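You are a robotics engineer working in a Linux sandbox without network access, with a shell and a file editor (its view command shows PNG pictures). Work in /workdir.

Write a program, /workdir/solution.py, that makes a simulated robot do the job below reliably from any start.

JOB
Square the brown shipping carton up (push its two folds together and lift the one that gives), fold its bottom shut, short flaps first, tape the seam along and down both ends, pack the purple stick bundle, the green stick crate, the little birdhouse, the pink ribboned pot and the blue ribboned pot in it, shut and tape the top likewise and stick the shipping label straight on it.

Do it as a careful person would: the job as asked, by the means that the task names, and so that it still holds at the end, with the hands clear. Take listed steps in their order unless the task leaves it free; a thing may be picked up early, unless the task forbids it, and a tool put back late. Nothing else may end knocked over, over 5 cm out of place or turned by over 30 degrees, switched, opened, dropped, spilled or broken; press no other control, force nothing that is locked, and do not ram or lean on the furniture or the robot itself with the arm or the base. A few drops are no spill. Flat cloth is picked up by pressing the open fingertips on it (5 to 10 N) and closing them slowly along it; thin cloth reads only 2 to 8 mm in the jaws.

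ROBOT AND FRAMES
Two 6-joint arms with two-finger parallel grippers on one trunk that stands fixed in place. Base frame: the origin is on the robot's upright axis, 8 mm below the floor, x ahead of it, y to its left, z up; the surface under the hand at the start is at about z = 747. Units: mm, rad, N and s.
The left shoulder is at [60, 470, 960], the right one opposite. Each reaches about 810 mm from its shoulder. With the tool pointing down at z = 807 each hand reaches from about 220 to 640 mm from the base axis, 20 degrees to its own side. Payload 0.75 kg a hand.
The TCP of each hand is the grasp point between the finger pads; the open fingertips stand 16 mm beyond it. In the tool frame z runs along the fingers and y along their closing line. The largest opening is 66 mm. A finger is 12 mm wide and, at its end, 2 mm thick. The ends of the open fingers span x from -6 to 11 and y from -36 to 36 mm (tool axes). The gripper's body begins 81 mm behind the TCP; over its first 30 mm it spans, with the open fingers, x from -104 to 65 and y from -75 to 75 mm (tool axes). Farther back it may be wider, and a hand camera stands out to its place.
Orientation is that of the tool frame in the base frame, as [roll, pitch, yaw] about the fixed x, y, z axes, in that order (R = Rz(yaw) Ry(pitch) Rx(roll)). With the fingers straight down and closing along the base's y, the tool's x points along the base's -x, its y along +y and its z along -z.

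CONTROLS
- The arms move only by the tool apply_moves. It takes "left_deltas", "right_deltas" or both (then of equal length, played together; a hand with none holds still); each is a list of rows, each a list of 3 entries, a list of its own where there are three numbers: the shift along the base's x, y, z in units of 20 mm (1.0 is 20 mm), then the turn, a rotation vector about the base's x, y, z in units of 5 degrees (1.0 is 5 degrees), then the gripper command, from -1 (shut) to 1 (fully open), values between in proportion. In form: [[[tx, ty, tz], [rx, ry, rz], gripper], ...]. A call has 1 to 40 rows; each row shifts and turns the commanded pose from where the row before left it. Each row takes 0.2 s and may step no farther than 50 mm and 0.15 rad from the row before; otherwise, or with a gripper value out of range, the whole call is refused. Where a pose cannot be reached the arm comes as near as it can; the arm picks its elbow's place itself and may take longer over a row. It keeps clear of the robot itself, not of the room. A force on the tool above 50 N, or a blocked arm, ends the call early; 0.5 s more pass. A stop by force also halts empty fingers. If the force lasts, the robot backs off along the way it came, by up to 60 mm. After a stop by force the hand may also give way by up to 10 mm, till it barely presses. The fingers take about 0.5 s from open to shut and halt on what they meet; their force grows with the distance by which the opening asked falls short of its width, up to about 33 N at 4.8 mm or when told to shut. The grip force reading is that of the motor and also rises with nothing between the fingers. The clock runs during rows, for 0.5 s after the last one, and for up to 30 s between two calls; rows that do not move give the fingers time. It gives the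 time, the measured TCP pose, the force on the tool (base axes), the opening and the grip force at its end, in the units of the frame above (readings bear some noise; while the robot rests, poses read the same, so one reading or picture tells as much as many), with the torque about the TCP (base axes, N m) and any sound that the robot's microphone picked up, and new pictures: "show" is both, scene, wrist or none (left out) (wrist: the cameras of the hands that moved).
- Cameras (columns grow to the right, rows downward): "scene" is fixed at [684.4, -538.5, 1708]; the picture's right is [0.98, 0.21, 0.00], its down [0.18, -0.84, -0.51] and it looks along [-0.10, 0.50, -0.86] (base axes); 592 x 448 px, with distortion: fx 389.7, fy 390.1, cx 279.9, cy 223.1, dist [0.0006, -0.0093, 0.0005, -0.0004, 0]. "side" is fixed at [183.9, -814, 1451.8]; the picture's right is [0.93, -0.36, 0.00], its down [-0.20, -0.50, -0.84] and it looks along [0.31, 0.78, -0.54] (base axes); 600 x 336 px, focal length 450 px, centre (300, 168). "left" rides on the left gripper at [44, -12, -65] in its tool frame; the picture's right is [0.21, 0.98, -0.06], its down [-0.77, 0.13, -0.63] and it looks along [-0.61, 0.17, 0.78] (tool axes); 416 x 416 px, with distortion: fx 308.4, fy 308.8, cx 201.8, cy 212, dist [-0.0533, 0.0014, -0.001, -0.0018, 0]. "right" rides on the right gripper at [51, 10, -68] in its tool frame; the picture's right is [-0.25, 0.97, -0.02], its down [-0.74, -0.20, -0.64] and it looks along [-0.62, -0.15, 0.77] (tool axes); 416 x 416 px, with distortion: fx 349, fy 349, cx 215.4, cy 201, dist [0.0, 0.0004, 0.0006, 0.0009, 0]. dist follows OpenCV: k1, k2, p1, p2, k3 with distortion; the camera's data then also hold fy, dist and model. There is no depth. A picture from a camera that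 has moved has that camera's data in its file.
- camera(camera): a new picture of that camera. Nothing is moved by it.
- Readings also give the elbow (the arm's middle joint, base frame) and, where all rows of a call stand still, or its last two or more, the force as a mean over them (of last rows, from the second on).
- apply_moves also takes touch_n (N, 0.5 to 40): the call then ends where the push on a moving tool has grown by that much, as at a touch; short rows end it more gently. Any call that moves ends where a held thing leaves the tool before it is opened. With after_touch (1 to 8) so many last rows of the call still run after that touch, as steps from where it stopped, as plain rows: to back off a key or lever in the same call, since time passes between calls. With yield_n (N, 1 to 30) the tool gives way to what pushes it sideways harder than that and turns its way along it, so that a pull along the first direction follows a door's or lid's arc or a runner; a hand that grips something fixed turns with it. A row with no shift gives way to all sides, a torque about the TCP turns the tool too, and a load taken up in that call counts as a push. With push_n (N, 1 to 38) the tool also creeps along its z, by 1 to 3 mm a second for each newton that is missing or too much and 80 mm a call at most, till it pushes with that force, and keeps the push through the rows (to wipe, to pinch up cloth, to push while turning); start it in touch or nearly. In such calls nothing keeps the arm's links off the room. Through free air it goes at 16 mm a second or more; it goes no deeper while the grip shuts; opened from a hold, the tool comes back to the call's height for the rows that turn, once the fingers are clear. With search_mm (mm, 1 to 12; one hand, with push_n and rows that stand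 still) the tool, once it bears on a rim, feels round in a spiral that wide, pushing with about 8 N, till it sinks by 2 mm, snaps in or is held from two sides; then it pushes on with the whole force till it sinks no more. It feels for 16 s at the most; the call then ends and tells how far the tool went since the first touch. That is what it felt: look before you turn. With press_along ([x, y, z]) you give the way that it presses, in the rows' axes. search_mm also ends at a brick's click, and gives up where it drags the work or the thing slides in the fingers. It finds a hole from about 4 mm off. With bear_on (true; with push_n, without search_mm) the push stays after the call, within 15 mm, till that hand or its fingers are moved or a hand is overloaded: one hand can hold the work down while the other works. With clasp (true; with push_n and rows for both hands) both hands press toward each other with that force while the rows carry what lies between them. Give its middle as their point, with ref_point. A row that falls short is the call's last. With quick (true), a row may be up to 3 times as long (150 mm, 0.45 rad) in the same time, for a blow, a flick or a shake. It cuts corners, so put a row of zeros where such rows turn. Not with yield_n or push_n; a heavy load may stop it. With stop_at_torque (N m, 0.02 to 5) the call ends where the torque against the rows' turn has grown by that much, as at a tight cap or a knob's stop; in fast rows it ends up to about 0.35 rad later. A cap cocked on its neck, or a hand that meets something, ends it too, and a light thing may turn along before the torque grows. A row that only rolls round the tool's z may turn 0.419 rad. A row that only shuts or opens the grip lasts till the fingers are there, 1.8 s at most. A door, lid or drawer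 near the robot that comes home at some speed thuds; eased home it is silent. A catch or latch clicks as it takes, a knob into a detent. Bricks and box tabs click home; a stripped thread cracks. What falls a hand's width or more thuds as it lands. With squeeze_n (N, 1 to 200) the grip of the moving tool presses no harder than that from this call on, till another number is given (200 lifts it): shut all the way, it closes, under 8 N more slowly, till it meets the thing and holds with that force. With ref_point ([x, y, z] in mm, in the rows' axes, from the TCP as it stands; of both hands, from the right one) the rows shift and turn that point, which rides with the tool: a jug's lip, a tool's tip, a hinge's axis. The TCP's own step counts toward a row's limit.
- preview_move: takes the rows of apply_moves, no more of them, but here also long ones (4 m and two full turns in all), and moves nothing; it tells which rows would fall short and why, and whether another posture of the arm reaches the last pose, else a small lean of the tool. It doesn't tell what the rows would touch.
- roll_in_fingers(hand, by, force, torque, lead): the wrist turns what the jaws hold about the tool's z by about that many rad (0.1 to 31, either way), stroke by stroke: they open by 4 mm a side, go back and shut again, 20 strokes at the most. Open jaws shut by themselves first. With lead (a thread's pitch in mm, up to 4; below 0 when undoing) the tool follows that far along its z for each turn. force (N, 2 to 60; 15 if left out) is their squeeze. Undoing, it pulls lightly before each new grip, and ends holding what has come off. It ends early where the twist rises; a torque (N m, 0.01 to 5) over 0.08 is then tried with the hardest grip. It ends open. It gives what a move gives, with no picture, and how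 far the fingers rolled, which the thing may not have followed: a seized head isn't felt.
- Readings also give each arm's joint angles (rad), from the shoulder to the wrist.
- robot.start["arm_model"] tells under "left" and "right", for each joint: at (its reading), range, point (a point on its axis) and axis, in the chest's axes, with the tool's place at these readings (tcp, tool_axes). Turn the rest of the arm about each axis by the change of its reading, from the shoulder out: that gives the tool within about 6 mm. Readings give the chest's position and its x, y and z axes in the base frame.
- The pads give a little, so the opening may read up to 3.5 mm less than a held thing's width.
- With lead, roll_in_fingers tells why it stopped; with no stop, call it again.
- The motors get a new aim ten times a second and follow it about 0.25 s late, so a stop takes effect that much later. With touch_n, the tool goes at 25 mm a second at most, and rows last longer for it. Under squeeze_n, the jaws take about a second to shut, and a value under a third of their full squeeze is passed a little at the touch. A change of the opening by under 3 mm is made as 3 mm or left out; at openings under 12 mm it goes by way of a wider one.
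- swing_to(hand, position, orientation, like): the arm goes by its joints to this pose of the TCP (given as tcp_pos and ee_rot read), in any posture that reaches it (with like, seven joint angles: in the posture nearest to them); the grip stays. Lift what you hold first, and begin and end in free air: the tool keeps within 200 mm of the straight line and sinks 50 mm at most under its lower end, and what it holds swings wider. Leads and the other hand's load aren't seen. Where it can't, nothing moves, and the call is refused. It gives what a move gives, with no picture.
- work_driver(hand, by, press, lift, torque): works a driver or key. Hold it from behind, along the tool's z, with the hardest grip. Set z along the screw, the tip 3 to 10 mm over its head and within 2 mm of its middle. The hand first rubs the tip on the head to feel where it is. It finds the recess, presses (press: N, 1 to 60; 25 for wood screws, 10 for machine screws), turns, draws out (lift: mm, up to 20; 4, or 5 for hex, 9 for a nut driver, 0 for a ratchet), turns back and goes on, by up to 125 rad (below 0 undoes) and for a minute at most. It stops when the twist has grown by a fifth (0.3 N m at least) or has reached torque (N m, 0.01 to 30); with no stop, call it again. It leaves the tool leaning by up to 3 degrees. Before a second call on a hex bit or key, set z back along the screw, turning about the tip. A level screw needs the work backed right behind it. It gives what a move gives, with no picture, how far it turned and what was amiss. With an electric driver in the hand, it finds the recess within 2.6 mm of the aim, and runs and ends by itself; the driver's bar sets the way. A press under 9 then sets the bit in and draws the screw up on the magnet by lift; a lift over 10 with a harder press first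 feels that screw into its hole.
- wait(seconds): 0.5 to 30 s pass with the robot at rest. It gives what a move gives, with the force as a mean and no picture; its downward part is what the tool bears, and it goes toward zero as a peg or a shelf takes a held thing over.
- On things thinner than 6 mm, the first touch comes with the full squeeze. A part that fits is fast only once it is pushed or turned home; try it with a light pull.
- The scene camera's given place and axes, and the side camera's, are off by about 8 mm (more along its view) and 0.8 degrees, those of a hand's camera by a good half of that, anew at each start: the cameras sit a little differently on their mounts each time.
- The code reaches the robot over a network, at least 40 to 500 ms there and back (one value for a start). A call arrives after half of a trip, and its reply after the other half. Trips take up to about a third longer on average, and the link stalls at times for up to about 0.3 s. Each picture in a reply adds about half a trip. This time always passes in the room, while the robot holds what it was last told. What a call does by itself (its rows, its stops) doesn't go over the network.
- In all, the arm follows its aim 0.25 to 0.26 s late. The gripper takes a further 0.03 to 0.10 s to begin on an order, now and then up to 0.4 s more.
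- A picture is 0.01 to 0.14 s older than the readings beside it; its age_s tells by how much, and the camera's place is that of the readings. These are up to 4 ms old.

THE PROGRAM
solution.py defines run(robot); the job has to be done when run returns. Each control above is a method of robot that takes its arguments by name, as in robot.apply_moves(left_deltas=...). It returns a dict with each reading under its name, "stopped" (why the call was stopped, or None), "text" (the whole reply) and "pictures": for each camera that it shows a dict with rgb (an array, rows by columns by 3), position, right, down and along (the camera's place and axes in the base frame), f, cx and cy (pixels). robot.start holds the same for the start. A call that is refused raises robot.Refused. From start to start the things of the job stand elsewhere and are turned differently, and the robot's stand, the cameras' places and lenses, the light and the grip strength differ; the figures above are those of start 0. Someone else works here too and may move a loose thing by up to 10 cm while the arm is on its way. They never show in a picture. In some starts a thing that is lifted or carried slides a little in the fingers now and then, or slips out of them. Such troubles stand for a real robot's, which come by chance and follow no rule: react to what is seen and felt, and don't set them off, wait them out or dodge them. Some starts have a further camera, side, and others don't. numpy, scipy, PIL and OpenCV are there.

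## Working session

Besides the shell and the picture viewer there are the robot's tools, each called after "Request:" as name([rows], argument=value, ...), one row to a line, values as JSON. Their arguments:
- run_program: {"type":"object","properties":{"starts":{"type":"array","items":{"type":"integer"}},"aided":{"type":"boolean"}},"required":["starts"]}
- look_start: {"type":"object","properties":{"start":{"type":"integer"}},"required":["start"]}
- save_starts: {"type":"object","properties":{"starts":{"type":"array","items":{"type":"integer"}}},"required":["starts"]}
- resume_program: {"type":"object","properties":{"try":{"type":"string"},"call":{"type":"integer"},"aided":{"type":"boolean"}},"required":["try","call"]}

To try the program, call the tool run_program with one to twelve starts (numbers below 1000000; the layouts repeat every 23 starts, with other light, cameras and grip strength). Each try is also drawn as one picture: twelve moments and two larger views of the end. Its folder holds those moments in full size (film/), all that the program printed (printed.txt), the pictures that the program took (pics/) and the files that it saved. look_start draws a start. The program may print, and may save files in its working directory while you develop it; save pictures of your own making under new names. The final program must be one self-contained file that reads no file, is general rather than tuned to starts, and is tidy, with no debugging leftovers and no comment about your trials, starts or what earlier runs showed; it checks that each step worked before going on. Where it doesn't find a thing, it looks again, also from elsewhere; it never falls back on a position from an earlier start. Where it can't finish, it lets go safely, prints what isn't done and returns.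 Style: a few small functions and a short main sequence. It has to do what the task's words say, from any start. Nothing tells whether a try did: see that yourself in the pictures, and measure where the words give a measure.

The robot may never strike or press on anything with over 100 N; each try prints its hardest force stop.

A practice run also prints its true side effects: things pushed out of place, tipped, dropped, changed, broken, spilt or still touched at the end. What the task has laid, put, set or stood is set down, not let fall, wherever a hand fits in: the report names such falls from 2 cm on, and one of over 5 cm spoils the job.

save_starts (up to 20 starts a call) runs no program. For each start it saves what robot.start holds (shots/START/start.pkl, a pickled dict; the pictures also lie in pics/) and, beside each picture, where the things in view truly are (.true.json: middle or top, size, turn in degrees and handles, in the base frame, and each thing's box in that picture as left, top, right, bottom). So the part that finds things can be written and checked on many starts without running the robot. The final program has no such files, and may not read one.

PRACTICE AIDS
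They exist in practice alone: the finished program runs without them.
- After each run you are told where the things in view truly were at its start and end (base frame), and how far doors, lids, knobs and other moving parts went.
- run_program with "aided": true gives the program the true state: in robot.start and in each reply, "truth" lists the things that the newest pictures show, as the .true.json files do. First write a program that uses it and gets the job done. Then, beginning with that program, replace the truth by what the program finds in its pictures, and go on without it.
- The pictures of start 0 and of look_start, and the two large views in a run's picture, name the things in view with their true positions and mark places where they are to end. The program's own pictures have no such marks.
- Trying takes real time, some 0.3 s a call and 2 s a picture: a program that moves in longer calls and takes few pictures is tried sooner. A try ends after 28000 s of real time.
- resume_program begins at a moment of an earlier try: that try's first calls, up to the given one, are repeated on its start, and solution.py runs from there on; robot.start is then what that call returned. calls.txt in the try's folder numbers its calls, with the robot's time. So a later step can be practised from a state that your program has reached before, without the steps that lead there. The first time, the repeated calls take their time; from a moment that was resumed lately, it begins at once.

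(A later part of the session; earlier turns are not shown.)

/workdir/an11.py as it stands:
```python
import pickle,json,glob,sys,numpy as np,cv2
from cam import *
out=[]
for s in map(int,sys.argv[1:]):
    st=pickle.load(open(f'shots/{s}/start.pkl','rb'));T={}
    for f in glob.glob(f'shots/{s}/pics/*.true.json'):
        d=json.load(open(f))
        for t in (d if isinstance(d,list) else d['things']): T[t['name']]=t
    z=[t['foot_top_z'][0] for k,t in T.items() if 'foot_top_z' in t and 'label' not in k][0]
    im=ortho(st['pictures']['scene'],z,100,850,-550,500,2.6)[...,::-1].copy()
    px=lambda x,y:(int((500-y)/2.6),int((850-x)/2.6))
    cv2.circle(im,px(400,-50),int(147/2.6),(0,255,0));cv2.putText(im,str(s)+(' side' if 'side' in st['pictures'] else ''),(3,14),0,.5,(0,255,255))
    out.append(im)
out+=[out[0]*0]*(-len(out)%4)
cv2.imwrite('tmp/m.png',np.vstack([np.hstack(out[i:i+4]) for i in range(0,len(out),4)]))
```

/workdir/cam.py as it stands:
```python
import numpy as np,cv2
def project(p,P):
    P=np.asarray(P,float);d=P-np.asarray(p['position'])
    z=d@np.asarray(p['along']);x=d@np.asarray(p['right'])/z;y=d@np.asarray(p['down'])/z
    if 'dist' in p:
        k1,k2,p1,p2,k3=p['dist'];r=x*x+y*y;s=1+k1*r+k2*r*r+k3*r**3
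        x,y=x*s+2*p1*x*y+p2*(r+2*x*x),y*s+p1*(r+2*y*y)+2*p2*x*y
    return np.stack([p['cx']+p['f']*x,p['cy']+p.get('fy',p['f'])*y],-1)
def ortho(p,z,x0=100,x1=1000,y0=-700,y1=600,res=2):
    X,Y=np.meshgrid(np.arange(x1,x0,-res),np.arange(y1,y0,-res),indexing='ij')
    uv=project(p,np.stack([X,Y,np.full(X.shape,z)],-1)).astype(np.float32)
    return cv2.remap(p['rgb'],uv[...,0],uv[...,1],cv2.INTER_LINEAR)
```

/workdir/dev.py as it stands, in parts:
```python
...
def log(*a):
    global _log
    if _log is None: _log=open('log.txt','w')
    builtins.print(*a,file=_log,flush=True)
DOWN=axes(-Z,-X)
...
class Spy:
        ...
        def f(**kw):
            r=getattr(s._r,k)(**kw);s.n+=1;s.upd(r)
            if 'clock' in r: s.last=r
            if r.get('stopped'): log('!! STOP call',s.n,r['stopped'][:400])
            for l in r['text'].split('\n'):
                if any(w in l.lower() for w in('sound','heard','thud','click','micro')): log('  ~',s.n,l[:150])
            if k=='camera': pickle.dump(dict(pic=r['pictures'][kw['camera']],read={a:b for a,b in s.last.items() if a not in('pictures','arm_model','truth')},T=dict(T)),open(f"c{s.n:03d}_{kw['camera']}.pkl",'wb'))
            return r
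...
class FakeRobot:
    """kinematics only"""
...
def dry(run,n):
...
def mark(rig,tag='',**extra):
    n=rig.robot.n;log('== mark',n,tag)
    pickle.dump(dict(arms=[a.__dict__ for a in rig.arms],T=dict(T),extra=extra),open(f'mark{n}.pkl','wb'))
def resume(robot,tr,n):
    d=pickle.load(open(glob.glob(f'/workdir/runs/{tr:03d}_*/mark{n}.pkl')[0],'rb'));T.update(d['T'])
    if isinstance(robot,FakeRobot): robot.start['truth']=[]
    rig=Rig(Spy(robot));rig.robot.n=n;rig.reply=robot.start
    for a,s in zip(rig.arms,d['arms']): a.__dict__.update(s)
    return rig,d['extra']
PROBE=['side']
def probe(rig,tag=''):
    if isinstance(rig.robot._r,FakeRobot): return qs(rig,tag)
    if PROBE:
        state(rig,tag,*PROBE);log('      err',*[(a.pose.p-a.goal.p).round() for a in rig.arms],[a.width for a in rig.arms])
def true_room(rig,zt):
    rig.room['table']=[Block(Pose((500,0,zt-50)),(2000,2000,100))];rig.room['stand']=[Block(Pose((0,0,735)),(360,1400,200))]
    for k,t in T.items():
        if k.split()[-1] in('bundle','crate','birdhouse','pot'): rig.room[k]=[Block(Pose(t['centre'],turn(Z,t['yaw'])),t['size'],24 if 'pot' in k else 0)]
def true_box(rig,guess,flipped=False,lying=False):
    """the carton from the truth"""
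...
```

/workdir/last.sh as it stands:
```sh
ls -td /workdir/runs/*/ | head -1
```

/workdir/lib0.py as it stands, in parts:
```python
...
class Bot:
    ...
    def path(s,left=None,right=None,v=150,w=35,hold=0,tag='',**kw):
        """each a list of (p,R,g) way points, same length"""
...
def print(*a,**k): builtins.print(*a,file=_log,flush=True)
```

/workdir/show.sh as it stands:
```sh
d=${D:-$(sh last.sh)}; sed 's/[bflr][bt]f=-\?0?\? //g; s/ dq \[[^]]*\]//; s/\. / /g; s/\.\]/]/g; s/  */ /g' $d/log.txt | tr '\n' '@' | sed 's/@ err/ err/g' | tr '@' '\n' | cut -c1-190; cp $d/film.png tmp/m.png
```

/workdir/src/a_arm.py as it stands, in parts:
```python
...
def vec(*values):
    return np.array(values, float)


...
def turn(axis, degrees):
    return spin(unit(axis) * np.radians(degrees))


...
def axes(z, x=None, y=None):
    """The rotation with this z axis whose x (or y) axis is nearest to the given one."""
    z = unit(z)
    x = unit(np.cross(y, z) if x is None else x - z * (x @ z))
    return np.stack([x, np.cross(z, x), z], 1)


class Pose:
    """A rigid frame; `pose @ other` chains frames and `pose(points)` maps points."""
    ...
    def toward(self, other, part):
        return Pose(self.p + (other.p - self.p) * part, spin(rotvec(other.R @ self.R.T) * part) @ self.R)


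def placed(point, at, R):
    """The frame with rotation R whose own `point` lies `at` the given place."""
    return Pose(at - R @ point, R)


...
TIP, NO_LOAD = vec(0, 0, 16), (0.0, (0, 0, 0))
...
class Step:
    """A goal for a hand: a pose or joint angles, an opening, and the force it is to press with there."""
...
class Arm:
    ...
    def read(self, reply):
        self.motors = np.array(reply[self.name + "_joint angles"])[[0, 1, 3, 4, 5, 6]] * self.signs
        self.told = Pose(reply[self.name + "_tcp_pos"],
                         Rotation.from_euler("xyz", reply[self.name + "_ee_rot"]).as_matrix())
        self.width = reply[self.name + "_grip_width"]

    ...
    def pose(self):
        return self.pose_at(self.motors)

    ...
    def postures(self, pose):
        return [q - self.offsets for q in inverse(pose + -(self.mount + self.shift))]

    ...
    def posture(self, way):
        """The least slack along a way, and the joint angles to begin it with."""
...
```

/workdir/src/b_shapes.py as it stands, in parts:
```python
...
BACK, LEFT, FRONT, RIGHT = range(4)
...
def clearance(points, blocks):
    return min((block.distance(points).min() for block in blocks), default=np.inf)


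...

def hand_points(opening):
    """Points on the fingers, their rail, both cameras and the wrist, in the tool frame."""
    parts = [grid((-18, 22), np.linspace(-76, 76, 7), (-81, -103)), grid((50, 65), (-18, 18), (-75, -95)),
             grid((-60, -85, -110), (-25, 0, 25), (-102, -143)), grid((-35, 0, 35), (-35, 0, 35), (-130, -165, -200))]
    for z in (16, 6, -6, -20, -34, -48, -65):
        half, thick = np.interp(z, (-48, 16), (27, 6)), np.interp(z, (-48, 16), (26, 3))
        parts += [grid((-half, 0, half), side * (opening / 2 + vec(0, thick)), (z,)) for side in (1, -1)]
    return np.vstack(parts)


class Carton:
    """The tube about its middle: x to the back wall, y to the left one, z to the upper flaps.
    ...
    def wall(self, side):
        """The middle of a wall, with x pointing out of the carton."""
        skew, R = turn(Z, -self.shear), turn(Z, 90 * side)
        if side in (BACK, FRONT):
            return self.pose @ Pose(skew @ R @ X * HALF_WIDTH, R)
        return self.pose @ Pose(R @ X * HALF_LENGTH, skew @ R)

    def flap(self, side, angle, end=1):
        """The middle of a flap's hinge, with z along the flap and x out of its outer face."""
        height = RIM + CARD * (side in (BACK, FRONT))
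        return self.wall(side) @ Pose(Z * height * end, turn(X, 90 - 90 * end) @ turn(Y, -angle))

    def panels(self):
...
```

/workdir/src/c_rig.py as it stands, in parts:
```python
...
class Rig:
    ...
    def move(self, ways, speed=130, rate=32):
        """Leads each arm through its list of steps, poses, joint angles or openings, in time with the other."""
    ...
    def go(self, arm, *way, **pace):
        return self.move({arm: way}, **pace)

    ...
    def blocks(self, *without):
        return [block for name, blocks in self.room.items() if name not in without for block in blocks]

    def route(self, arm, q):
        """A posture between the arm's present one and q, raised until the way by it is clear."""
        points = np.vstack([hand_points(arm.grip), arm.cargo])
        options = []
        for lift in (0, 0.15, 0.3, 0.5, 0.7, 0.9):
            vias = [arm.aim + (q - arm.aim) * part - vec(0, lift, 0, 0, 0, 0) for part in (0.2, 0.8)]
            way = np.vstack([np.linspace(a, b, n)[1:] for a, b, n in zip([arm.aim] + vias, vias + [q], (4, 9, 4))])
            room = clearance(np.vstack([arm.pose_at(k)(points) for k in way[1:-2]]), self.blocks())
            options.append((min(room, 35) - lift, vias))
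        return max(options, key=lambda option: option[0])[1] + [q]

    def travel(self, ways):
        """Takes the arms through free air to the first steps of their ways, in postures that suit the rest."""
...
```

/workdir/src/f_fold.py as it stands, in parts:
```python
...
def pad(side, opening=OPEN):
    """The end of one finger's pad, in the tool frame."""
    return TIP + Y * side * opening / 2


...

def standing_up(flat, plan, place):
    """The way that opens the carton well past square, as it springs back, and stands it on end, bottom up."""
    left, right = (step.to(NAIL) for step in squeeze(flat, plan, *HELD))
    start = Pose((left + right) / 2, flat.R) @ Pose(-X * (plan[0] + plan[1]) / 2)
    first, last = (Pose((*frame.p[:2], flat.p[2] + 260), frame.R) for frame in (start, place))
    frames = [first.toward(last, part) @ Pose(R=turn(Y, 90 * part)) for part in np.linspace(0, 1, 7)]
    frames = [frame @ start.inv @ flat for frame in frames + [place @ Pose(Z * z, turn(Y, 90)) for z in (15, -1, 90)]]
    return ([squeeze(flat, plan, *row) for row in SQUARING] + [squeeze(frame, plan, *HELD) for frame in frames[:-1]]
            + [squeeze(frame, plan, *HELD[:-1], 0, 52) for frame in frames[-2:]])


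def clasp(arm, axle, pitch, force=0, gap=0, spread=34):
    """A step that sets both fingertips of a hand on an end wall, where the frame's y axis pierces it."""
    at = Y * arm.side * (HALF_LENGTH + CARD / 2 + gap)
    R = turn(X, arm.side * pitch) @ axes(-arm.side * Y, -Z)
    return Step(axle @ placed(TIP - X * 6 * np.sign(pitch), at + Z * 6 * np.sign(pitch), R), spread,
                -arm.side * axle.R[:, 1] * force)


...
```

```bash
cd /workdir && python3 - <<'E'
import re
s=open('src/c_rig.py').read()
s=s.replace('''    def route(self''','''    def leeway(self, arm, way, *without):
        """The least room along a way, in mm: to the things around, and to the arm's limits at 100 mm a radian."""
        points, opening = [], arm.grip
        for step in map(Step.of, way):
            opening = opening if step.grip is None else step.grip
            if step.to is not None:
                points.append(step.to(hand_points(opening)))
        room = clearance(np.vstack(points), self.blocks(*without))
        return min(room, 100 * arm.posture(way)[0]) if room > -15 else room - 100

    def route(self''')
open('src/c_rig.py','w').write(s)
s=open('src/b_shapes.py').read()
s=s.replace('def hand_points(','@lru_cache\ndef hand_points(')
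open('src/b_shapes.py','w').write(s)
s=open('src/a_arm.py').read()
s='from functools import lru_cache\nfrom itertools import product\n\n'+s
open('src/a_arm.py','w').write(s)
s=open('src/f_fold.py').read()
i=s.index('def standing_up');j=s.index('def clasp')
s=s[:i]+'''def upending(box, place, slant, along, roll):
    """The way of a hand that takes the lying tube by its uppermost bottom flap and stands it at a place."""
    grip = box.pose.inv @ box.flap(BACK, -8) @ placed(TIP, vec(0, along, 52), turn(X, slant) @ axes(-Z, y=X * roll))
    first, last = (Pose((*pose.p[:2], place.p[2] + rise), pose.R) for pose, rise in ((box.pose, 20), (place, 25)))
    carry = [first.toward(last, part) + Z * 30 * np.sin(np.pi * part) for part in np.linspace(0, 1, 5)]
    before, after = (pose @ grip @ Pose(-Z * 60) for pose in (box.pose, place))
    return [Step(before, 50), box.pose @ grip, 0, 0, 0, 0, *[pose @ grip for pose in carry], place @ grip + -Z * 2,
            50, 50, 50, after]


'''+s[j:]
open('src/f_fold.py','w').write(s)
E
cat > solution.py <<'E'
import sys; sys.path.insert(0,'/workdir')
from dev import *
def run(robot):
    rig,_=resume(robot,44,49);L,R=rig.arms;zt=735;true_room(rig,zt)
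    b=true_box(rig,Carton(Pose((422,-20,zt+81),turn(Z,-5)@turn(Y,-90)),24))
    place=Pose((400,-30,zt+136),turn(Z,45))
    opts=[(rig.leeway(a,upending(b,place,*p),'carton'),a.name,p) for a in rig.arms for p in product((-45,-30,-15,0,15,30,45),(-60,0,60),(1,-1))]
    opts.sort(reverse=True);log(opts[:12])
    a=getattr(rig,opts[0][1]);w=upending(b,place,*opts[0][2])
    rig.travel({a:w});probe(rig,'before')
    rig.go(a,*w[1:6]);probe(rig,'held')
    for s in w[6:]: rig.go(a,s,speed=90);probe(rig)
    b=true_box(rig,Carton(place));mark(rig,b=b,zt=zt)
if __name__=='__main__': dry(run,19)
E
time python3 solution.py
```

```text
[(np.float64(12.4942150522038), 'left', (-15, 60, 1)), (np.float64(12.418048153098978), 'left', (-45, 60, 1)), (np.float64(12.224527023539167), 'left', (-30, 60, 1)), (np.float64(12.224527023539167), 'left', (-30, 0, 1)), (np.float64(11.567837162359183), 'left', (-45, 0, 1)), (np.float64(11.567837162359183), 'left', (-45, -60, 1)), (np.float64(-11.17488942182495), 'left', (-15, 60, -1)), (np.float64(-11.616454999015508), 'left', (-30, 0, -1)), (np.float64(-13.236141398779285), 'left', (-45, -60, -1)), (np.float64(-14.26958307214529), 'left', (-30, 60, -1)), (np.float64(-16.737904360168848), 'left', (-45, 0, -1)), (np.float64(-20.624784344756637), 'left', (-45, 60, -1))]
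   q before [-89.  30. 117. 105.  73. -61.] [ 33.  10.  96.   7.  69. 125.]
   q held [-81.  34. 111. 112.  68. -61.] [ 33.  10.  96.   7.  69. 125.]
   q  [-81.  23. 111. 107.  64. -49.] [ 33.  10.  96.   7.  69. 125.]
   q  [-76.  17.  94.  73.  57. -27.] [ 33.  10.  96.   7.  69. 125.]
   q  [-67.  19.  74.  41.  63.  -9.] [ 33.  10.  96.   7.  69. 125.]
   q  [-56.  26.  58.  15.  74.  -2.] [ 33.  10.  96.   7.  69. 125.]
   q  [-45.  34.  50.  -6.  82.  -3.] [ 33.  10.  96.   7.  69. 125.]
   q  [-45.  34.  56.  -6.  77.  -2.] [ 33.  10.  96.   7.  69. 125.]
   q  [-45.  34.  56.  -6.  77.  -2.] [ 33.  10.  96.   7.  69. 125.]
   q  [-45.  34.  56.  -6.  77.  -2.] [ 33.  10.  96.   7.  69. 125.]
   q  [-45.  34.  56.  -6.  77.  -2.] [ 33.  10.  96.   7.  69. 125.]
   q  [-44.  31.  49.  -6.  86.  -2.] [ 33.  10.  96.   7.  69. 125.]
== mark 61 

real	0m1.111s
user	0m1.105s
sys	0m0.081s
```

Request:
resume_program(try="044_start19", call=49, aided=true)

```text
start 19: the program ran to its end; ended at 67 s after 32 calls; force stops 0; side effects: none; picture: runs/046_start19/film.png
truly, at the start (base frame, mm): brown shipping carton middle [426.0, 81.0, 737.0], turned -95.0 degrees; purple stick bundle middle [285.0, 307.0, 747.0], turned -72.0 degrees; brown shipping carton inside top [381.0, 85.0, 824.0], turned -95.0 degrees; green stick crate middle [371.0, 316.0, 751.0], turned -141.0 degrees; little birdhouse middle [620.0, -34.0, 766.0], turned -118.0 degrees; pink ribboned pot middle [599.0, 199.0, 766.0], turned 133.0 degrees; blue ribboned pot middle [535.0, 296.0, 766.0], turned -168.0 degrees; shipping label middle [673.0, -326.0, 811.0], turned -99.0 degrees; brown shipping carton back wall middle [411.0, -88.0, 747.0], turned to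 178.0 degrees (shut 90.0, open 0.0); brown shipping carton back bottom flap middle [318.0, -80.0, 747.0], turned to 0.0 degrees (shut 90.0, open 0.0); brown shipping carton back top flap middle [505.0, -96.0, 747.0], turned to 0.0 degrees (shut 90.0, open 0.0); red tape gun middle [426.0, -342.0, 764.0], turned 0.0 degrees; brown shipping carton front bottom flap middle [332.0, 89.0, 737.0], turned to 0.0 degrees (shut 90.0, open 0.0); brown shipping carton front top flap middle [519.0, 74.0, 737.0], turned to 0.0 degrees (shut 90.0, open 0.0); brown shipping carton left wall middle [428.0, 116.0, 744.0], turned to 2.0 degrees (shut 90.0, open 0.0); brown shipping carton left bottom flap middle [339.0, 124.0, 744.0], turned to 0.0 degrees (shut 90.0, open 0.0)
truly, at the end (base frame, mm): brown shipping carton middle [327.0, -73.0, 872.0], turned -46.0 degrees; purple stick bundle middle [285.0, 307.0, 747.0], turned -72.0 degrees; brown shipping carton inside top [390.0, -13.0, 916.0], turned -46.0 degrees; green stick crate middle [371.0, 316.0, 751.0], turned -141.0 degrees; little birdhouse middle [620.0, -34.0, 766.0], turned -118.0 degrees; pink ribboned pot middle [599.0, 199.0, 766.0], turned 133.0 degrees; blue ribboned pot middle [535.0, 296.0, 766.0], turned -168.0 degrees; shipping label middle [673.0, -326.0, 811.0], turned -99.0 degrees; brown shipping carton back bottom flap middle [488.0, -4.0, 966.0], turned to -1.4 degrees (shut 90.0, open 0.0); brown shipping carton right bottom flap middle [490.0, -126.0, 962.0], turned to 1.4 degrees (shut 90.0, open 0.0); brown shipping carton left bottom flap middle [324.0, 50.0, 962.0], turned to 0.0 degrees (shut 90.0, open 0.0); brown shipping carton right wall middle [491.0, -127.0, 872.0], turned to 69.1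 degrees (shut 90.0, open 0.0); brown shipping carton front bottom flap middle [327.0, -73.0, 966.0], turned to 0.1 degrees (shut 90.0, open 0.0); brown shipping carton back wall middle [487.0, -4.0, 872.0], turned to 110.9 degrees (shut 90.0, open 0.0); brown shipping carton left wall middle [324.0, 50.0, 872.0], turned to 69.1 degrees (shut 90.0, open 0.0); brown shipping carton right top flap middle [490.0, -127.0, 782.0], turned to 0.0 degrees (shut 90.0, open 0.0)
truly, parts that move: brown shipping carton back wall turns from 90 (shut) to 0 (open) degrees: 178 at the start, 46.5 to 178 on the way, 110.9 at the end; brown shipping carton back bottom flap turns from 90 (shut) to 0 (open) degrees: 0 at the start, -4 to 0.6 on the way, -1.4 at the end; brown shipping carton back top flap turns from 90 (shut) to 0 (open) degrees: 0 at the start, 0 to 0 on the way, 0 at the end; brown shipping carton front bottom flap turns from 90 (shut) to 0 (open) degrees: 0 at the start, 0 to 0.1 on the way, 0.1 at the end; brown shipping carton front top flap turns from 90 (shut) to 0 (open) degrees: 0 at the start, 0 to 0.1 on the way, 0 at the end; brown shipping carton left wall turns from 90 (shut) to 0 (open) degrees: 2 at the start, 2 to 133.5 on the way, 69.1 at the end; brown shipping carton left bottom flap turns from 90 (shut) to 0 (open) degrees: 0 at the start, 0 to 0 on the way, 0 at the end; brown shipping carton left top flap turns from 90 (shut) to 0 (open) degrees: 0 at the start, 0 to 0 on the way, 0 at the end
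```

```bash
cd /workdir && sh show.sh | tail -n +1
```

```text
 box moved [ -4.7 -12.1 -0 ] res 2.0 yaw -5 [417.3 -32.1 816 ] shear 24 [ 0.1 0 0 -0 ]
[(np.float64(12.738472527636418), 'left', (-15, 60, 1)), (np.float64(12.468784498971786), 'left', (-30, 60, 1)), (np.float64(12.321110082600983), 'left', (-30, 0, 1)), (np.float64(11.8120946
## 57 before [419, 2, 737] -95.0 0 bw=116 lw=64 rw=112? err [0 0 0] [-1 -1 3] [50.2, 16.2]
## 59 held [430, -1, 740] -95.0 2 bbf=-3 bw=117 lw=63 rw=112? err [ 1 -0 0] [-1 -1 3] [2.6, 16.2]
## 61 [404, -24, 792] -95.0 10 bbf=1 bw=106 lw=74 rw=74 err [ 0 1 -1] [-1 -1 3] [2.6, 16.2]
## 63 [364, -43, 828] -84.0 32 bbf=1 bw=106 lw=74 rw=74 err [ 0 -0 0] [-0 -2 3] [2.6, 16.2]
## 65 [341, -38, 844] -78.0 47 bbf=-4 bw=106 lw=74 rw=74 err [-5 -3 -3] [ 1 -3 3] [4.0, 16.2]
## 67 [322, -61, 879] -57.0 75 bbf=-1 rbf=1 bw=111 lw=69 rw=69 err [ 0 1 -2] [ 1 -3 3] [2.6, 16.2]
## 69 [322, -76, 889] -45.0 95 bbf=-2 rbf=1 bw=111 lw=69 rw=69 err [ 0 1 -2] [ 1 -3 3] [2.6, 16.2]
## 71 [326, -80, 886] -45.0 95 bbf=-3 rbf=1 bw=111 lw=69 rw=69 err [ 2 1 21] [ 1 -3 3] [2.6, 16.2]
## 73 [327, -73, 872] -46.0 90 bbf=-1 rbf=1 bw=111 lw=69 rw=69 err [ 2 1 20] [ 1 -3 3] [49.8, 16.2]
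## 75 [327, -73, 872] -46.0 90 bbf=-1 rbf=1 bw=111 lw=69 rw=69 err [ 2 1 20] [ 1 -3 3] [49.8, 16.2]
## 77 [327, -73, 872] -46.0 90 bbf=-1 rbf=1 bw=111 lw=69 rw=69 err [ 2 1 20] [ 1 -3 3] [49.8, 16.2]
## 79 [327, -73, 872] -46.0 90 bbf=-1 rbf=1 bw=111 lw=69 rw=69 err [-0 -0 2] [ 1 -3 3] [49.8, 16.2]
 box moved [ 7 -8.5 -1.5] res 1.5 yaw 44 [407 -38.5 871 ] shear 21 [-1.4 0 0.1 1.4]
== mark 81 
```

```bash
cd /workdir && git init -q 2>/dev/null; mv src/f_fold.py src/f_square.py; cat > src/g_fold.py <<'E'


# ---------------------------------------------------------------- folding the flaps

def on_flap(box, side, angle, opening, lean=0, force=0, along=0, reach=70, roll=1):
    """A step with the jaws astride the end of a flap and the outer fingertip on it; the hand leans outward."""
    flap = box.flap(side, angle)
    R = box.wall(side).R @ turn(Y, lean) @ axes(-Z, y=X * roll)
    return Step(placed(pad(roll, max(opening, CARD)), flap((CARD / 2, along, reach)), R), opening, -flap.R[:, 0] * force)


def raised(step, height, opening=None):
    return Step(step.to + Z * height, step.grip if opening is None else opening)


def tucking(box, side, roll):
    """The way of a hand that folds a short flap in, past level, from a pinch on its end."""
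    rows = [(0, 0), (15, 0), (15, 14), (25, 14, 2, 2), (45, 14, 9, 3), (65, 14, 16, 4), (85, 14, 23, 6), (106, 14, 21, 7)]
    return [on_flap(box, side, *row, roll=roll) for row in rows]


def forking(box, side, end, roll):
    """The way of a hand that holds a short flap down with one finger while its jaws bend a long flap over it."""
    sign = 1 if (end - side) % 4 == 1 else -1

    def fork(angle, opening, reach, force=0, inset=0):
        grip = placed(TIP, vec(-inset, sign * 62, reach), turn(X, -sign * 50) @ axes(-Z, y=X * roll))
        return Step(box.flap(side, angle) @ grip, opening, -Z * force)

    rows = [(0, 50, 105, 0, 4), (0, 50, 0, 6, 4), (0, 14, 0, 6), (30, 12, 0, 6), (40, 10, 30, 4), (40, 0, 30, 4), (40, 0, 30, 4),
            (62, 0, 30, 4), (36, 0, 30), (36, 20, 30), (33, 24, 105)]
    return [fork(*row) for row in rows]


def creasing(box, side, rest, roll):
    """The way of a hand that presses a long flap level and lets it come up again."""
    rows = [(angle, 0, 38, np.interp(angle, (0, 20, 92), (0, 4, 10))) for angle in np.linspace(rest - 15, 92, 8)]
    way = [on_flap(box, side, *row, reach=62, roll=roll) for row in rows + [(70, 0, 38, 4), (40, 0, 38)]]
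    return [raised(way[0], 60), *way, raised(way[-1], 60)]


def spanning(box, along, lean, height, force, roll):
    """A step with the open jaws across the seam, one fingertip on each long flap."""
    R = turn(X, -lean) @ axes(-Z, y=X * roll)
    return Step(box.pose @ placed(TIP, vec(0, along, LID + height + 6 * abs(np.sin(np.radians(lean)))), R), OPEN, -Z * force)
E
cat > solution.py <<'E'
import sys; sys.path.insert(0,'/workdir')
from dev import *
PROBE[:]=['side','scene']
def pick(rig,a,f,*opts):
    o=sorted([(round(float(rig.leeway(a,f(*p),'carton'))),p) for p in product(*opts)],reverse=True);log(a.name,o[:4]);return f(*o[0][1])
def steps(rig,ways,**k):
    for st in zip(*ways.values()): rig.move({a:[s] for a,s in zip(ways,st)},**k);probe(rig)
def run(robot):
    rig,e=resume(robot,46,81);L,R=rig.arms;zt=735;true_room(rig,zt);b=e['b'];rig.room['carton']=b.panels()
    box=Carton(Pose((400,-30,zt+136),turn(Z,45)))
    w={}
    for a,side,roll in((L,LEFT,-1),(R,RIGHT,1)):
        p=on_flap(b,side,0,0,roll=roll);w[a]=[raised(p,60,45),raised(p,0,45),45,0,0,0]+tucking(box,side,roll);log(p.to.R[:,0],a.posture(w[a]))
    rig.travel(w);rig.move({a:x[1:7] for a,x in w.items()},speed=60);probe(rig,'squared')
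    rig.move({a:x[7:10] for a,x in w.items()},speed=40);probe(rig,'25');rig.move({a:x[10:] for a,x in w.items()},speed=60);probe(rig,'tucked')
    rig.move({L:[on_flap(box,LEFT,70,14,20,2,roll=-1),raised(on_flap(box,LEFT,50,14,20,roll=-1),90)],R:[on_flap(box,RIGHT,93,14,25,6,roll=1)]*2});probe(rig,'off')
    mark(rig,box=box,zt=zt);rig.room['carton']=box.panels()
    w=pick(rig,L,lambda r:forking(box,BACK,LEFT,r),(1,-1));log(w[0].to.R[:,0])
    rig.travel({L:w});steps(rig,{L:w[1:]},speed=60)
    rig.go(R,raised(on_flap(box,RIGHT,80,14,25,roll=1),110));b=true_box(rig,box);mark(rig,b=b,zt=zt)
    w={a:pick(rig,a,lambda r:creasing(b,side,b.upper[side],r),(1,-1)) for a,side in((L,BACK),(R,FRONT))}
    rig.travel(w);steps(rig,{a:x[1:] for a,x in w.items()},speed=60);b=true_box(rig,box);mark(rig,b=b,zt=zt)
if __name__=='__main__': dry(run,19)
E
time python3 solution.py
```

```text
[0.9 0.4 0. ] (np.float64(0.20462721512938126), array([-1. ,  0.6,  0.7,  0. ,  1.9,  1.7]))
[0.9 0.4 0. ] (np.float64(-0.3105223215761993), array([ 0.7,  0.9,  0.2,  0. ,  2.1, -2.9]))
Traceback (most recent call last):
  File "/workdir/solution.py", line 23, in <module>
    if __name__=='__main__': dry(run,19)
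                             ~~~^^^^^^^^
  File "/workdir/dev.py", line 60, in dry
    try: run(FakeRobot(n))
         ~~~^^^^^^^^^^^^^^
  File "/workdir/solution.py", line 14, in run
    rig.travel(w);rig.move({a:x[1:7] for a,x in w.items()},speed=60);probe(rig,'squared')
    ~~~~~~~~~~^^^
  File "/workdir/src/c_rig.py", line 102, in travel
    raise Trouble(f"the {arm.name} arm cannot reach its work")
dev.Trouble: the right arm cannot reach its work

real	0m0.707s
user	0m0.632s
sys	0m0.121s
```

```bash
cd /workdir && python3 - <<'E'
s=open('src/g_fold.py').read()
s=s.replace('''def on_flap(box, side, angle, opening, lean=0, force=0, along=0, reach=70, roll=1):''','''def on_flap(box, side, angle, opening, lean=0, force=0, slant=0, reach=70, roll=1):''')
s=s.replace("R = box.wall(side).R @ turn(Y, lean) @ axes","R = box.wall(side).R @ turn(Y, lean) @ turn(X, slant) @ axes").replace("flap((CARD / 2, along, reach))","flap((CARD / 2, 0, reach))")
s=s.replace("def tucking(box, side, roll):","def tucking(box, side, slant, roll):")
s=s.replace("rows = [(0, 0), (15, 0), (15, 14), ","rows = [(0, 0, 0, 0), (15, 0, 0, 0), (15, 14, 0, 0), ")
s=s.replace("return [on_flap(box, side, *row, roll=roll) for row in rows]","return [on_flap(box, side, *row, np.interp(row[0], (25, 85), (slant, 0)), roll=roll) for row in rows]")
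open('src/g_fold.py','w').write(s)
E
cat > src/h_tape.py <<'E'


# ---------------------------------------------------------------- taping

ROLLER, ROLLER_RADIUS = vec(140, -50, 0), 13


def gun_grip(dip):
    return placed(TIP, vec(-37, -17, -8), turn(Y, dip - 90) @ DOWN)


def rolling(box, grip, along, height, tilt, force=(0, 0)):
    """A step with the gun's roller at a place in the plane of the seam; it tapes toward the left wall."""
    gun = box.pose @ placed(ROLLER, vec(0, along, LID + height), turn(X, -tilt) @ axes(-X, x=-Z))
    return Step(gun @ grip, None, box.pose.R @ vec(0, *force))


def taping(box, grip):
    rows = [(-170, -45, -30), (-137, -45, -30), (-137, 0, -30), (-124, 13, -25), (-60, 13, 0), (60, 13, 10), (124, 13, 40),
            (137, 0, 45), (137, -50, 45), (160, -50, 35)]
    return [rolling(box, grip, *row) for row in rows]
E
cat > an13.py <<'E'
from dev import *
rig=Rig(FakeRobot(19));L,R=rig.arms;zt=740
def best(a,f,*o): return max((100*a.posture(f(*p))[0],p) for p in product(*o))
for z in (136,52):
  print('z',z,'  tuckL tuckR fork creaseL creaseR span tape(dip)')
  for cx,cy in product((340,400,460),(-150,-50,50,130)):
    s=''
    for yaw in(15,30,45,60):
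        b=Carton(Pose((cx,cy,zt+z),turn(Z,yaw)))
        up=lambda w:[raised(w[0],35)]+w
        r=[best(L,lambda *p:up(tucking(b,LEFT,*p)),(0,-25,25),(1,-1)),best(R,lambda *p:up(tucking(b,RIGHT,*p)),(0,-25,25),(1,-1)),best(L,lambda r:forking(b,BACK,LEFT,r),(1,-1)),
           best(L,lambda r:creasing(b,BACK,25,r),(1,-1)),best(R,lambda r:creasing(b,FRONT,0,r),(1,-1)),best(L,lambda r:[spanning(b,55,38,h,0,r) for h in(90,0)],(1,-1)),best(R,lambda d:taping(b,gun_grip(d)),(50,70,90))]
        s+=f' |{yaw}:'+''.join('.' if x>8 else 'o' if x>-4 else 'X' for x,_ in r)+f' {r[-1][1][0]}'
    print(cx,f'{cy:4d}',s)
E
time python3 an13.py
```

```text
z 136   tuckL tuckR fork creaseL creaseR span tape(dip)
340 -150  |15:X..X..X 50 |30:X..X..X 50 |45:X..X..X 50 |60:X..X..X 90
340  -50  |15:..oX..X 90 |30:...X..X 70 |45:...X..X 50 |60:......X 50
340   50  |15:...X..X 50 |30:..oX..X 90 |45:......X 50 |60:.X....X 50
340  130  |15:.o.XX.X 50 |30:.X....X 90 |45:.X....X 50 |60:.X....X 50
400 -150  |15:X..X... 70 |30:X..X..X 50 |45:X..X..X 50 |60:X..X.XX 90
400  -50  |15:...X..X 90 |30:..XX..X 70 |45:...X..X 50 |60:.X.X..X 90
400   50  |15:...X..X 90 |30:.ooX..X 70 |45:.X.X..X 50 |60:.X....X 50
400  130  |15:.X.XX.X 50 |30:.XXXo.X 70 |45:.X....X 50 |60:.X....X 50
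460 -150  |15:X.XX.X. 70 |30:X..X.oX 50 |45:X..X.XX 50 |60:XoXX.Xo 70
460  -50  |15:..oX..X 70 |30:X..X..X 50 |45:XX.X..X 50 |60:.X.X..X 90
460   50  |15:.X.X..X 90 |30:.XoX..X 50 |45:.XoX..X 50 |60:.X.X..X 50
460  130  |15:.X.XX.X 50 |30:.X.XX.X 90 |45:.XoXo.X 50 |60:.Xo.o.X 50
z 52   tuckL tuckR fork creaseL creaseR span tape(dip)
340 -150  |15:o..X..X 50 |30:X..X..X 50 |45:...X..X 90 |60:...X..X 90
340  -50  |15:...X..X 90 |30:...X..X 50 |45:...o..X 50 |60:......X 90
340   50  |15:...X..X 50 |30:......X 90 |45:......X 50 |60:.X....X 50
340  130  |15:......X 90 |30:.X....X 90 |45:.X....X 50 |60:.X..... 70
400 -150  |15:X..X..X 50 |30:X..X..X 50 |45:X..X..X 90 |60:X.oX..X 90
400  -50  |15:...X..X 90 |30:...X..X 50 |45:...X..X 50 |60:......X 90
400   50  |15:...X..X 90 |30:...X..X 50 |45:.X....X 50 |60:.X....X 90
400  130  |15:.X.XX.X 50 |30:.X.o..X 90 |45:.X....X 70 |60:.X....X 50
460 -150  |15:X.XX..X 50 |30:X..X..X 50 |45:X..X..X 90 |60:X.oX.oX 90
460  -50  |15:...X..X 90 |30:..oX..X 50 |45:.o.X..X 50 |60:.X.X..X 90
460   50  |15:...X..X 90 |30:.X.X..X 50 |45:.X.X..o 70 |60:.X....X 70
460  130  |15:.X.XX.X 90 |30:.X.X..X 90 |45:.X.X..X 50 |60:.X....X 50
real	0m7.329s
user	0m7.407s
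sys	0m0.035s
```

```bash
cd /workdir && cat > an14.py <<'E'
from dev import *
rig=Rig(FakeRobot(19));L,R=rig.arms;zt=740
for z,yaw,d in((136,45,50),(136,30,90),(136,30,70),(136,45,30)):
    w=taping(Carton(Pose((400,-50,zt+z),turn(Z,yaw))),gun_grip(d));print(z,yaw,d)
    for s in w[1:-1]: print('  ',*[np.degrees(q).round() for q in R.postures(s.to)])
E
python3 an14.py
```

```text
136 45 50
   [ 10.  23.  81.  58.  56. 133.] [  10.   23.   81. -122.  -56.  -47.]
   [ 10.  22.  74.  54.  60. 141.] [  10.   22.   74. -126.  -60.  -39.]
   [ 14.  17.  76.  49.  57. 144.] [  14.   17.   76. -131.  -57.  -36.]
   [ 40.   4.  85.   6.  41. 172.] [  40.    4.   85. -174.  -41.   -8.]
   [  65.    9.   79.  -29.   49. -154.] [ 65.   9.  79. 151. -49.  26.]
   [  88.   36.   47.  -58.   78. -153.] [ 88.  36.  47. 122. -78.  27.]
   [  91.   43.   39.  -61.   82. -155.] [ 91.  43.  39. 119. -82.  25.]
   [  91.   43.   50.  -63.   77. -146.] [ 91.  43.  50. 117. -77.  34.]
136 30 90
   [ 19.   9. 130. 165.  50.  40.] [  19.    9.  130.  -15.  -50. -140.]
   [ 19.   2. 127. 162.  41.  43.] [  19.    2.  127.  -18.  -41. -137.]
   [ 23.  -1. 126. 168.  36.  34.] [  23.   -1.  126.  -12.  -36. -146.]
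   [  49.   -2.  120. -145.   34.  -31.] [ 49.  -2. 120.  35. -34. 149.]
   [  70.   11.  103. -116.   46.  -65.] [ 70.  11. 103.  64. -46. 115.]
   [  84.   33.   72. -101.   55. -111.] [ 84.  33.  72.  79. -55.  69.]
   [  86.   39.   66. -100.   57. -117.] [ 86.  39.  66.  80. -57.  63.]
   [  86.   43.   70. -105.   58. -109.] [ 86.  43.  70.  75. -58.  71.]
136 30 70
   [ 13.   4. 121. 118.  30.  81.] [ 13.   4. 121. -62. -30. -99.]
   [ 13.  -1. 117. 103.  27.  98.] [ 13.  -1. 117. -77. -27. -82.]
   [ 18.  -4. 116.  96.  20. 104.] [ 18.  -4. 116. -84. -20. -76.]
   [  48.   -5.  109.  -68.   18. -107.] [ 48.  -5. 109. 112. -18.  73.]
   [  71.   10.   90.  -72.   44. -107.] [ 71.  10.  90. 108. -44.  73.]
   [  86.   43.   43.  -73.   71. -141.] [ 86.  43.  43. 107. -71.  39.]
   [  87.   54.   28.  -73.   75. -149.] [ 87.  54.  28. 107. -75.  31.]
   [  87.   53.   40.  -76.   72. -139.] [ 87.  53.  40. 104. -72.  41.]
136 45 30
   [ 11.  36.  51.  40.  82. 153.] [  11.   36.   51. -140.  -82.  -27.]
   [ 11.  38.  38.  40.  90. 159.] [  11.   38.   38. -140.  -90.  -21.]
   [ 15.  33.  41.  35.  88. 161.] [  15.   33.   41. -145.  -88.  -19.]
   [ 40.  18.  57.   2.  75. 175.] [  40.   18.   57. -178.  -75.   -5.]
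   [  64.   24.   47.  -18.   83. -166.] [ 64.  24.  47. 162. -83.  14.]
   [  87.   53.   11.  -51.  106. -169.] [  87.   53.   11.  129. -106.   11.]
   [  89.   57.   11.  -56.  107. -168.] [  89.   57.   11.  124. -107.   12.]
   [  89.   61.   11.  -55.  105. -165.] [  89.   61.   11.  125. -105.   15.]
```

```bash
cd /workdir && python3 - <<'E'
s=open('src/g_fold.py').read()
i=s.index('def creasing');j=s.index('def spanning')
s=s[:i]+'''def creasing(box, side, rest, roll):
    """The way of a hand that presses a long flap level and lets it come up again."""
    lean, slant = (5, -38) if side == BACK else (35, 0)
    rows = [(angle, np.interp(angle, (0, 20, 92), (0, 4, 10))) for angle in np.linspace(rest - 18, 92, 8)]
    way = [on_flap(box, side, angle, 0, lean, force, slant, 62, roll) for angle, force in rows + [(70, 4), (40, 0)]]
    return [raised(way[0], 60), *way, raised(way[-1], 60)]


'''+s[j:]
open('src/g_fold.py','w').write(s)
s=open('src/h_tape.py').read()
s=s.replace('def gun_grip(dip):','def gun_grip(dip, roll):').replace('turn(Y, dip - 90) @ DOWN','turn(Y, dip - 90) @ axes(-Z, X * roll)')
open('src/h_tape.py','w').write(s)
E
sed -i 's/lambda d:taping(b,gun_grip(d)),(50,70,90))/lambda *d:taping(b,gun_grip(*d)),(50,60,90),(1,-1))/; s/{r\[-1\]\[1\]\[0\]}/{np.prod(r[-1][1]):3d}/; s/in(15,30,45,60)/in(10,20,30,45,60)/' an13.py; python3 an13.py; python3 an12.py | cut -c1-150
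```

```text
z 136   tuckL tuckR fork creaseL creaseR span tape(dip)
340 -150  |10:X..X...  90 |20:X..X...  90 |30:X..X...  90 |45:X......  90 |60:X......  50
340  -50  |10:......X  90 |20:.......  90 |30:.......  90 |45:.......  90 |60:.......  50
340   50  |10:......X  50 |20:......X  90 |30:..o...X  90 |45:.......  90 |60:.X.....  90
340  130  |10:....X.X  50 |20:.Xo.X.X  50 |30:.X....X  90 |45:.X....X  90 |60:.X.....  90
400 -150  |10:X..X...  90 |20:X..X...  90 |30:X..X...  90 |45:X..X...  50 |60:X..X.X.  60
400  -50  |10:..oX..X  90 |20:.......  90 |30:..X....  90 |45:.......  90 |60:.X.....  60
400   50  |10:......X  50 |20:......X  90 |30:.oo...X  90 |45:.X.....  90 |60:.X.....  90
400  130  |10:.X..X.X  50 |20:.X..X.X  50 |30:.XX.X.X  90 |45:.X....X  90 |60:.X.....  90
460 -150  |10:X.XX.X.  90 |20:X..X.X.  90 |30:X..X.o.  90 |45:X..X.X.  50 |60:XoXX.X.  90
460  -50  |10:...X..X  90 |20:...X..o  90 |30:X..X...  90 |45:XX.....  90 |60:.X.....  90
460   50  |10:.X.Xo.X  60 |20:.X....X  90 |30:.Xo...X  90 |45:.Xo....  90 |60:.X.....  90
460  130  |10:.X..X.X  50 |20:.X..X.X  90 |30:.X..X.X  90 |45:.Xo.X.X  90 |60:.Xo.X.X  50
z 52   tuckL tuckR fork creaseL creaseR span tape(dip)
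340 -150  |10:..oX...  90 |20:X......  90 |30:X......  90 |45:.......  90 |60:.......  50
340  -50  |10:......X  60 |20:.......  90 |30:.......  90 |45:.......  90 |60:.......  90
340   50  |10:......X  50 |20:......X  60 |30:......X  90 |45:.......  90 |60:.X.....  90
340  130  |10:....X.X  60 |20:......X  60 |30:.X....X  90 |45:.X....X  90 |60:.X.....  90
400 -150  |10:X..X...  90 |20:X..X...  90 |30:X..X...  90 |45:X......  90 |60:X.o....  50
400  -50  |10:......X  90 |20:.......  90 |30:.......  90 |45:.......  90 |60:.......  90
400   50  |10:......X  50 |20:......X  90 |30:......X  90 |45:.X.....  90 |60:.X.....  90
400  130  |10:.X..X.X  60 |20:.X..o.X  60 |30:.X....X  90 |45:.X....X  90 |60:.X.....  90
460 -150  |10:X.oX...  90 |20:X..X...  90 |30:X..X...  90 |45:X..X...  90 |60:X.oX.o.  90
460  -50  |10:...X..X  90 |20:...o..o  90 |30:..o....  90 |45:.o.....  90 |60:.X.....  90
460   50  |10:......X  60 |20:.X....X  90 |30:.X....X  90 |45:.X.....  90 |60:.X....o  90
460  130  |10:.X..X.X  60 |20:.X..X.X  60 |30:.X..o.X  90 |45:.X....X  90 |60:.X....X  50Traceback (most recent call last):
  File "/workdir/an12.py", line 19, in <module>
    T=truth(s);c=T['carton'];F=Pose((*c['centre'][:2],c['foot_top_z'][0]),turn(Z,c['yaw']+90));b=list(blocks(T).values())
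                 ~^^^^^^^^^^
KeyError: 'carton'
```

```bash
cd /workdir && python3 an11.py 0 1 2 3 4 5 6 7 8 9 10 11 && cp tmp/m.png tmp/m1.png && python3 an11.py 12 13 14 15 16 17 18 19 20 21 22
```

```text
(no output)
```

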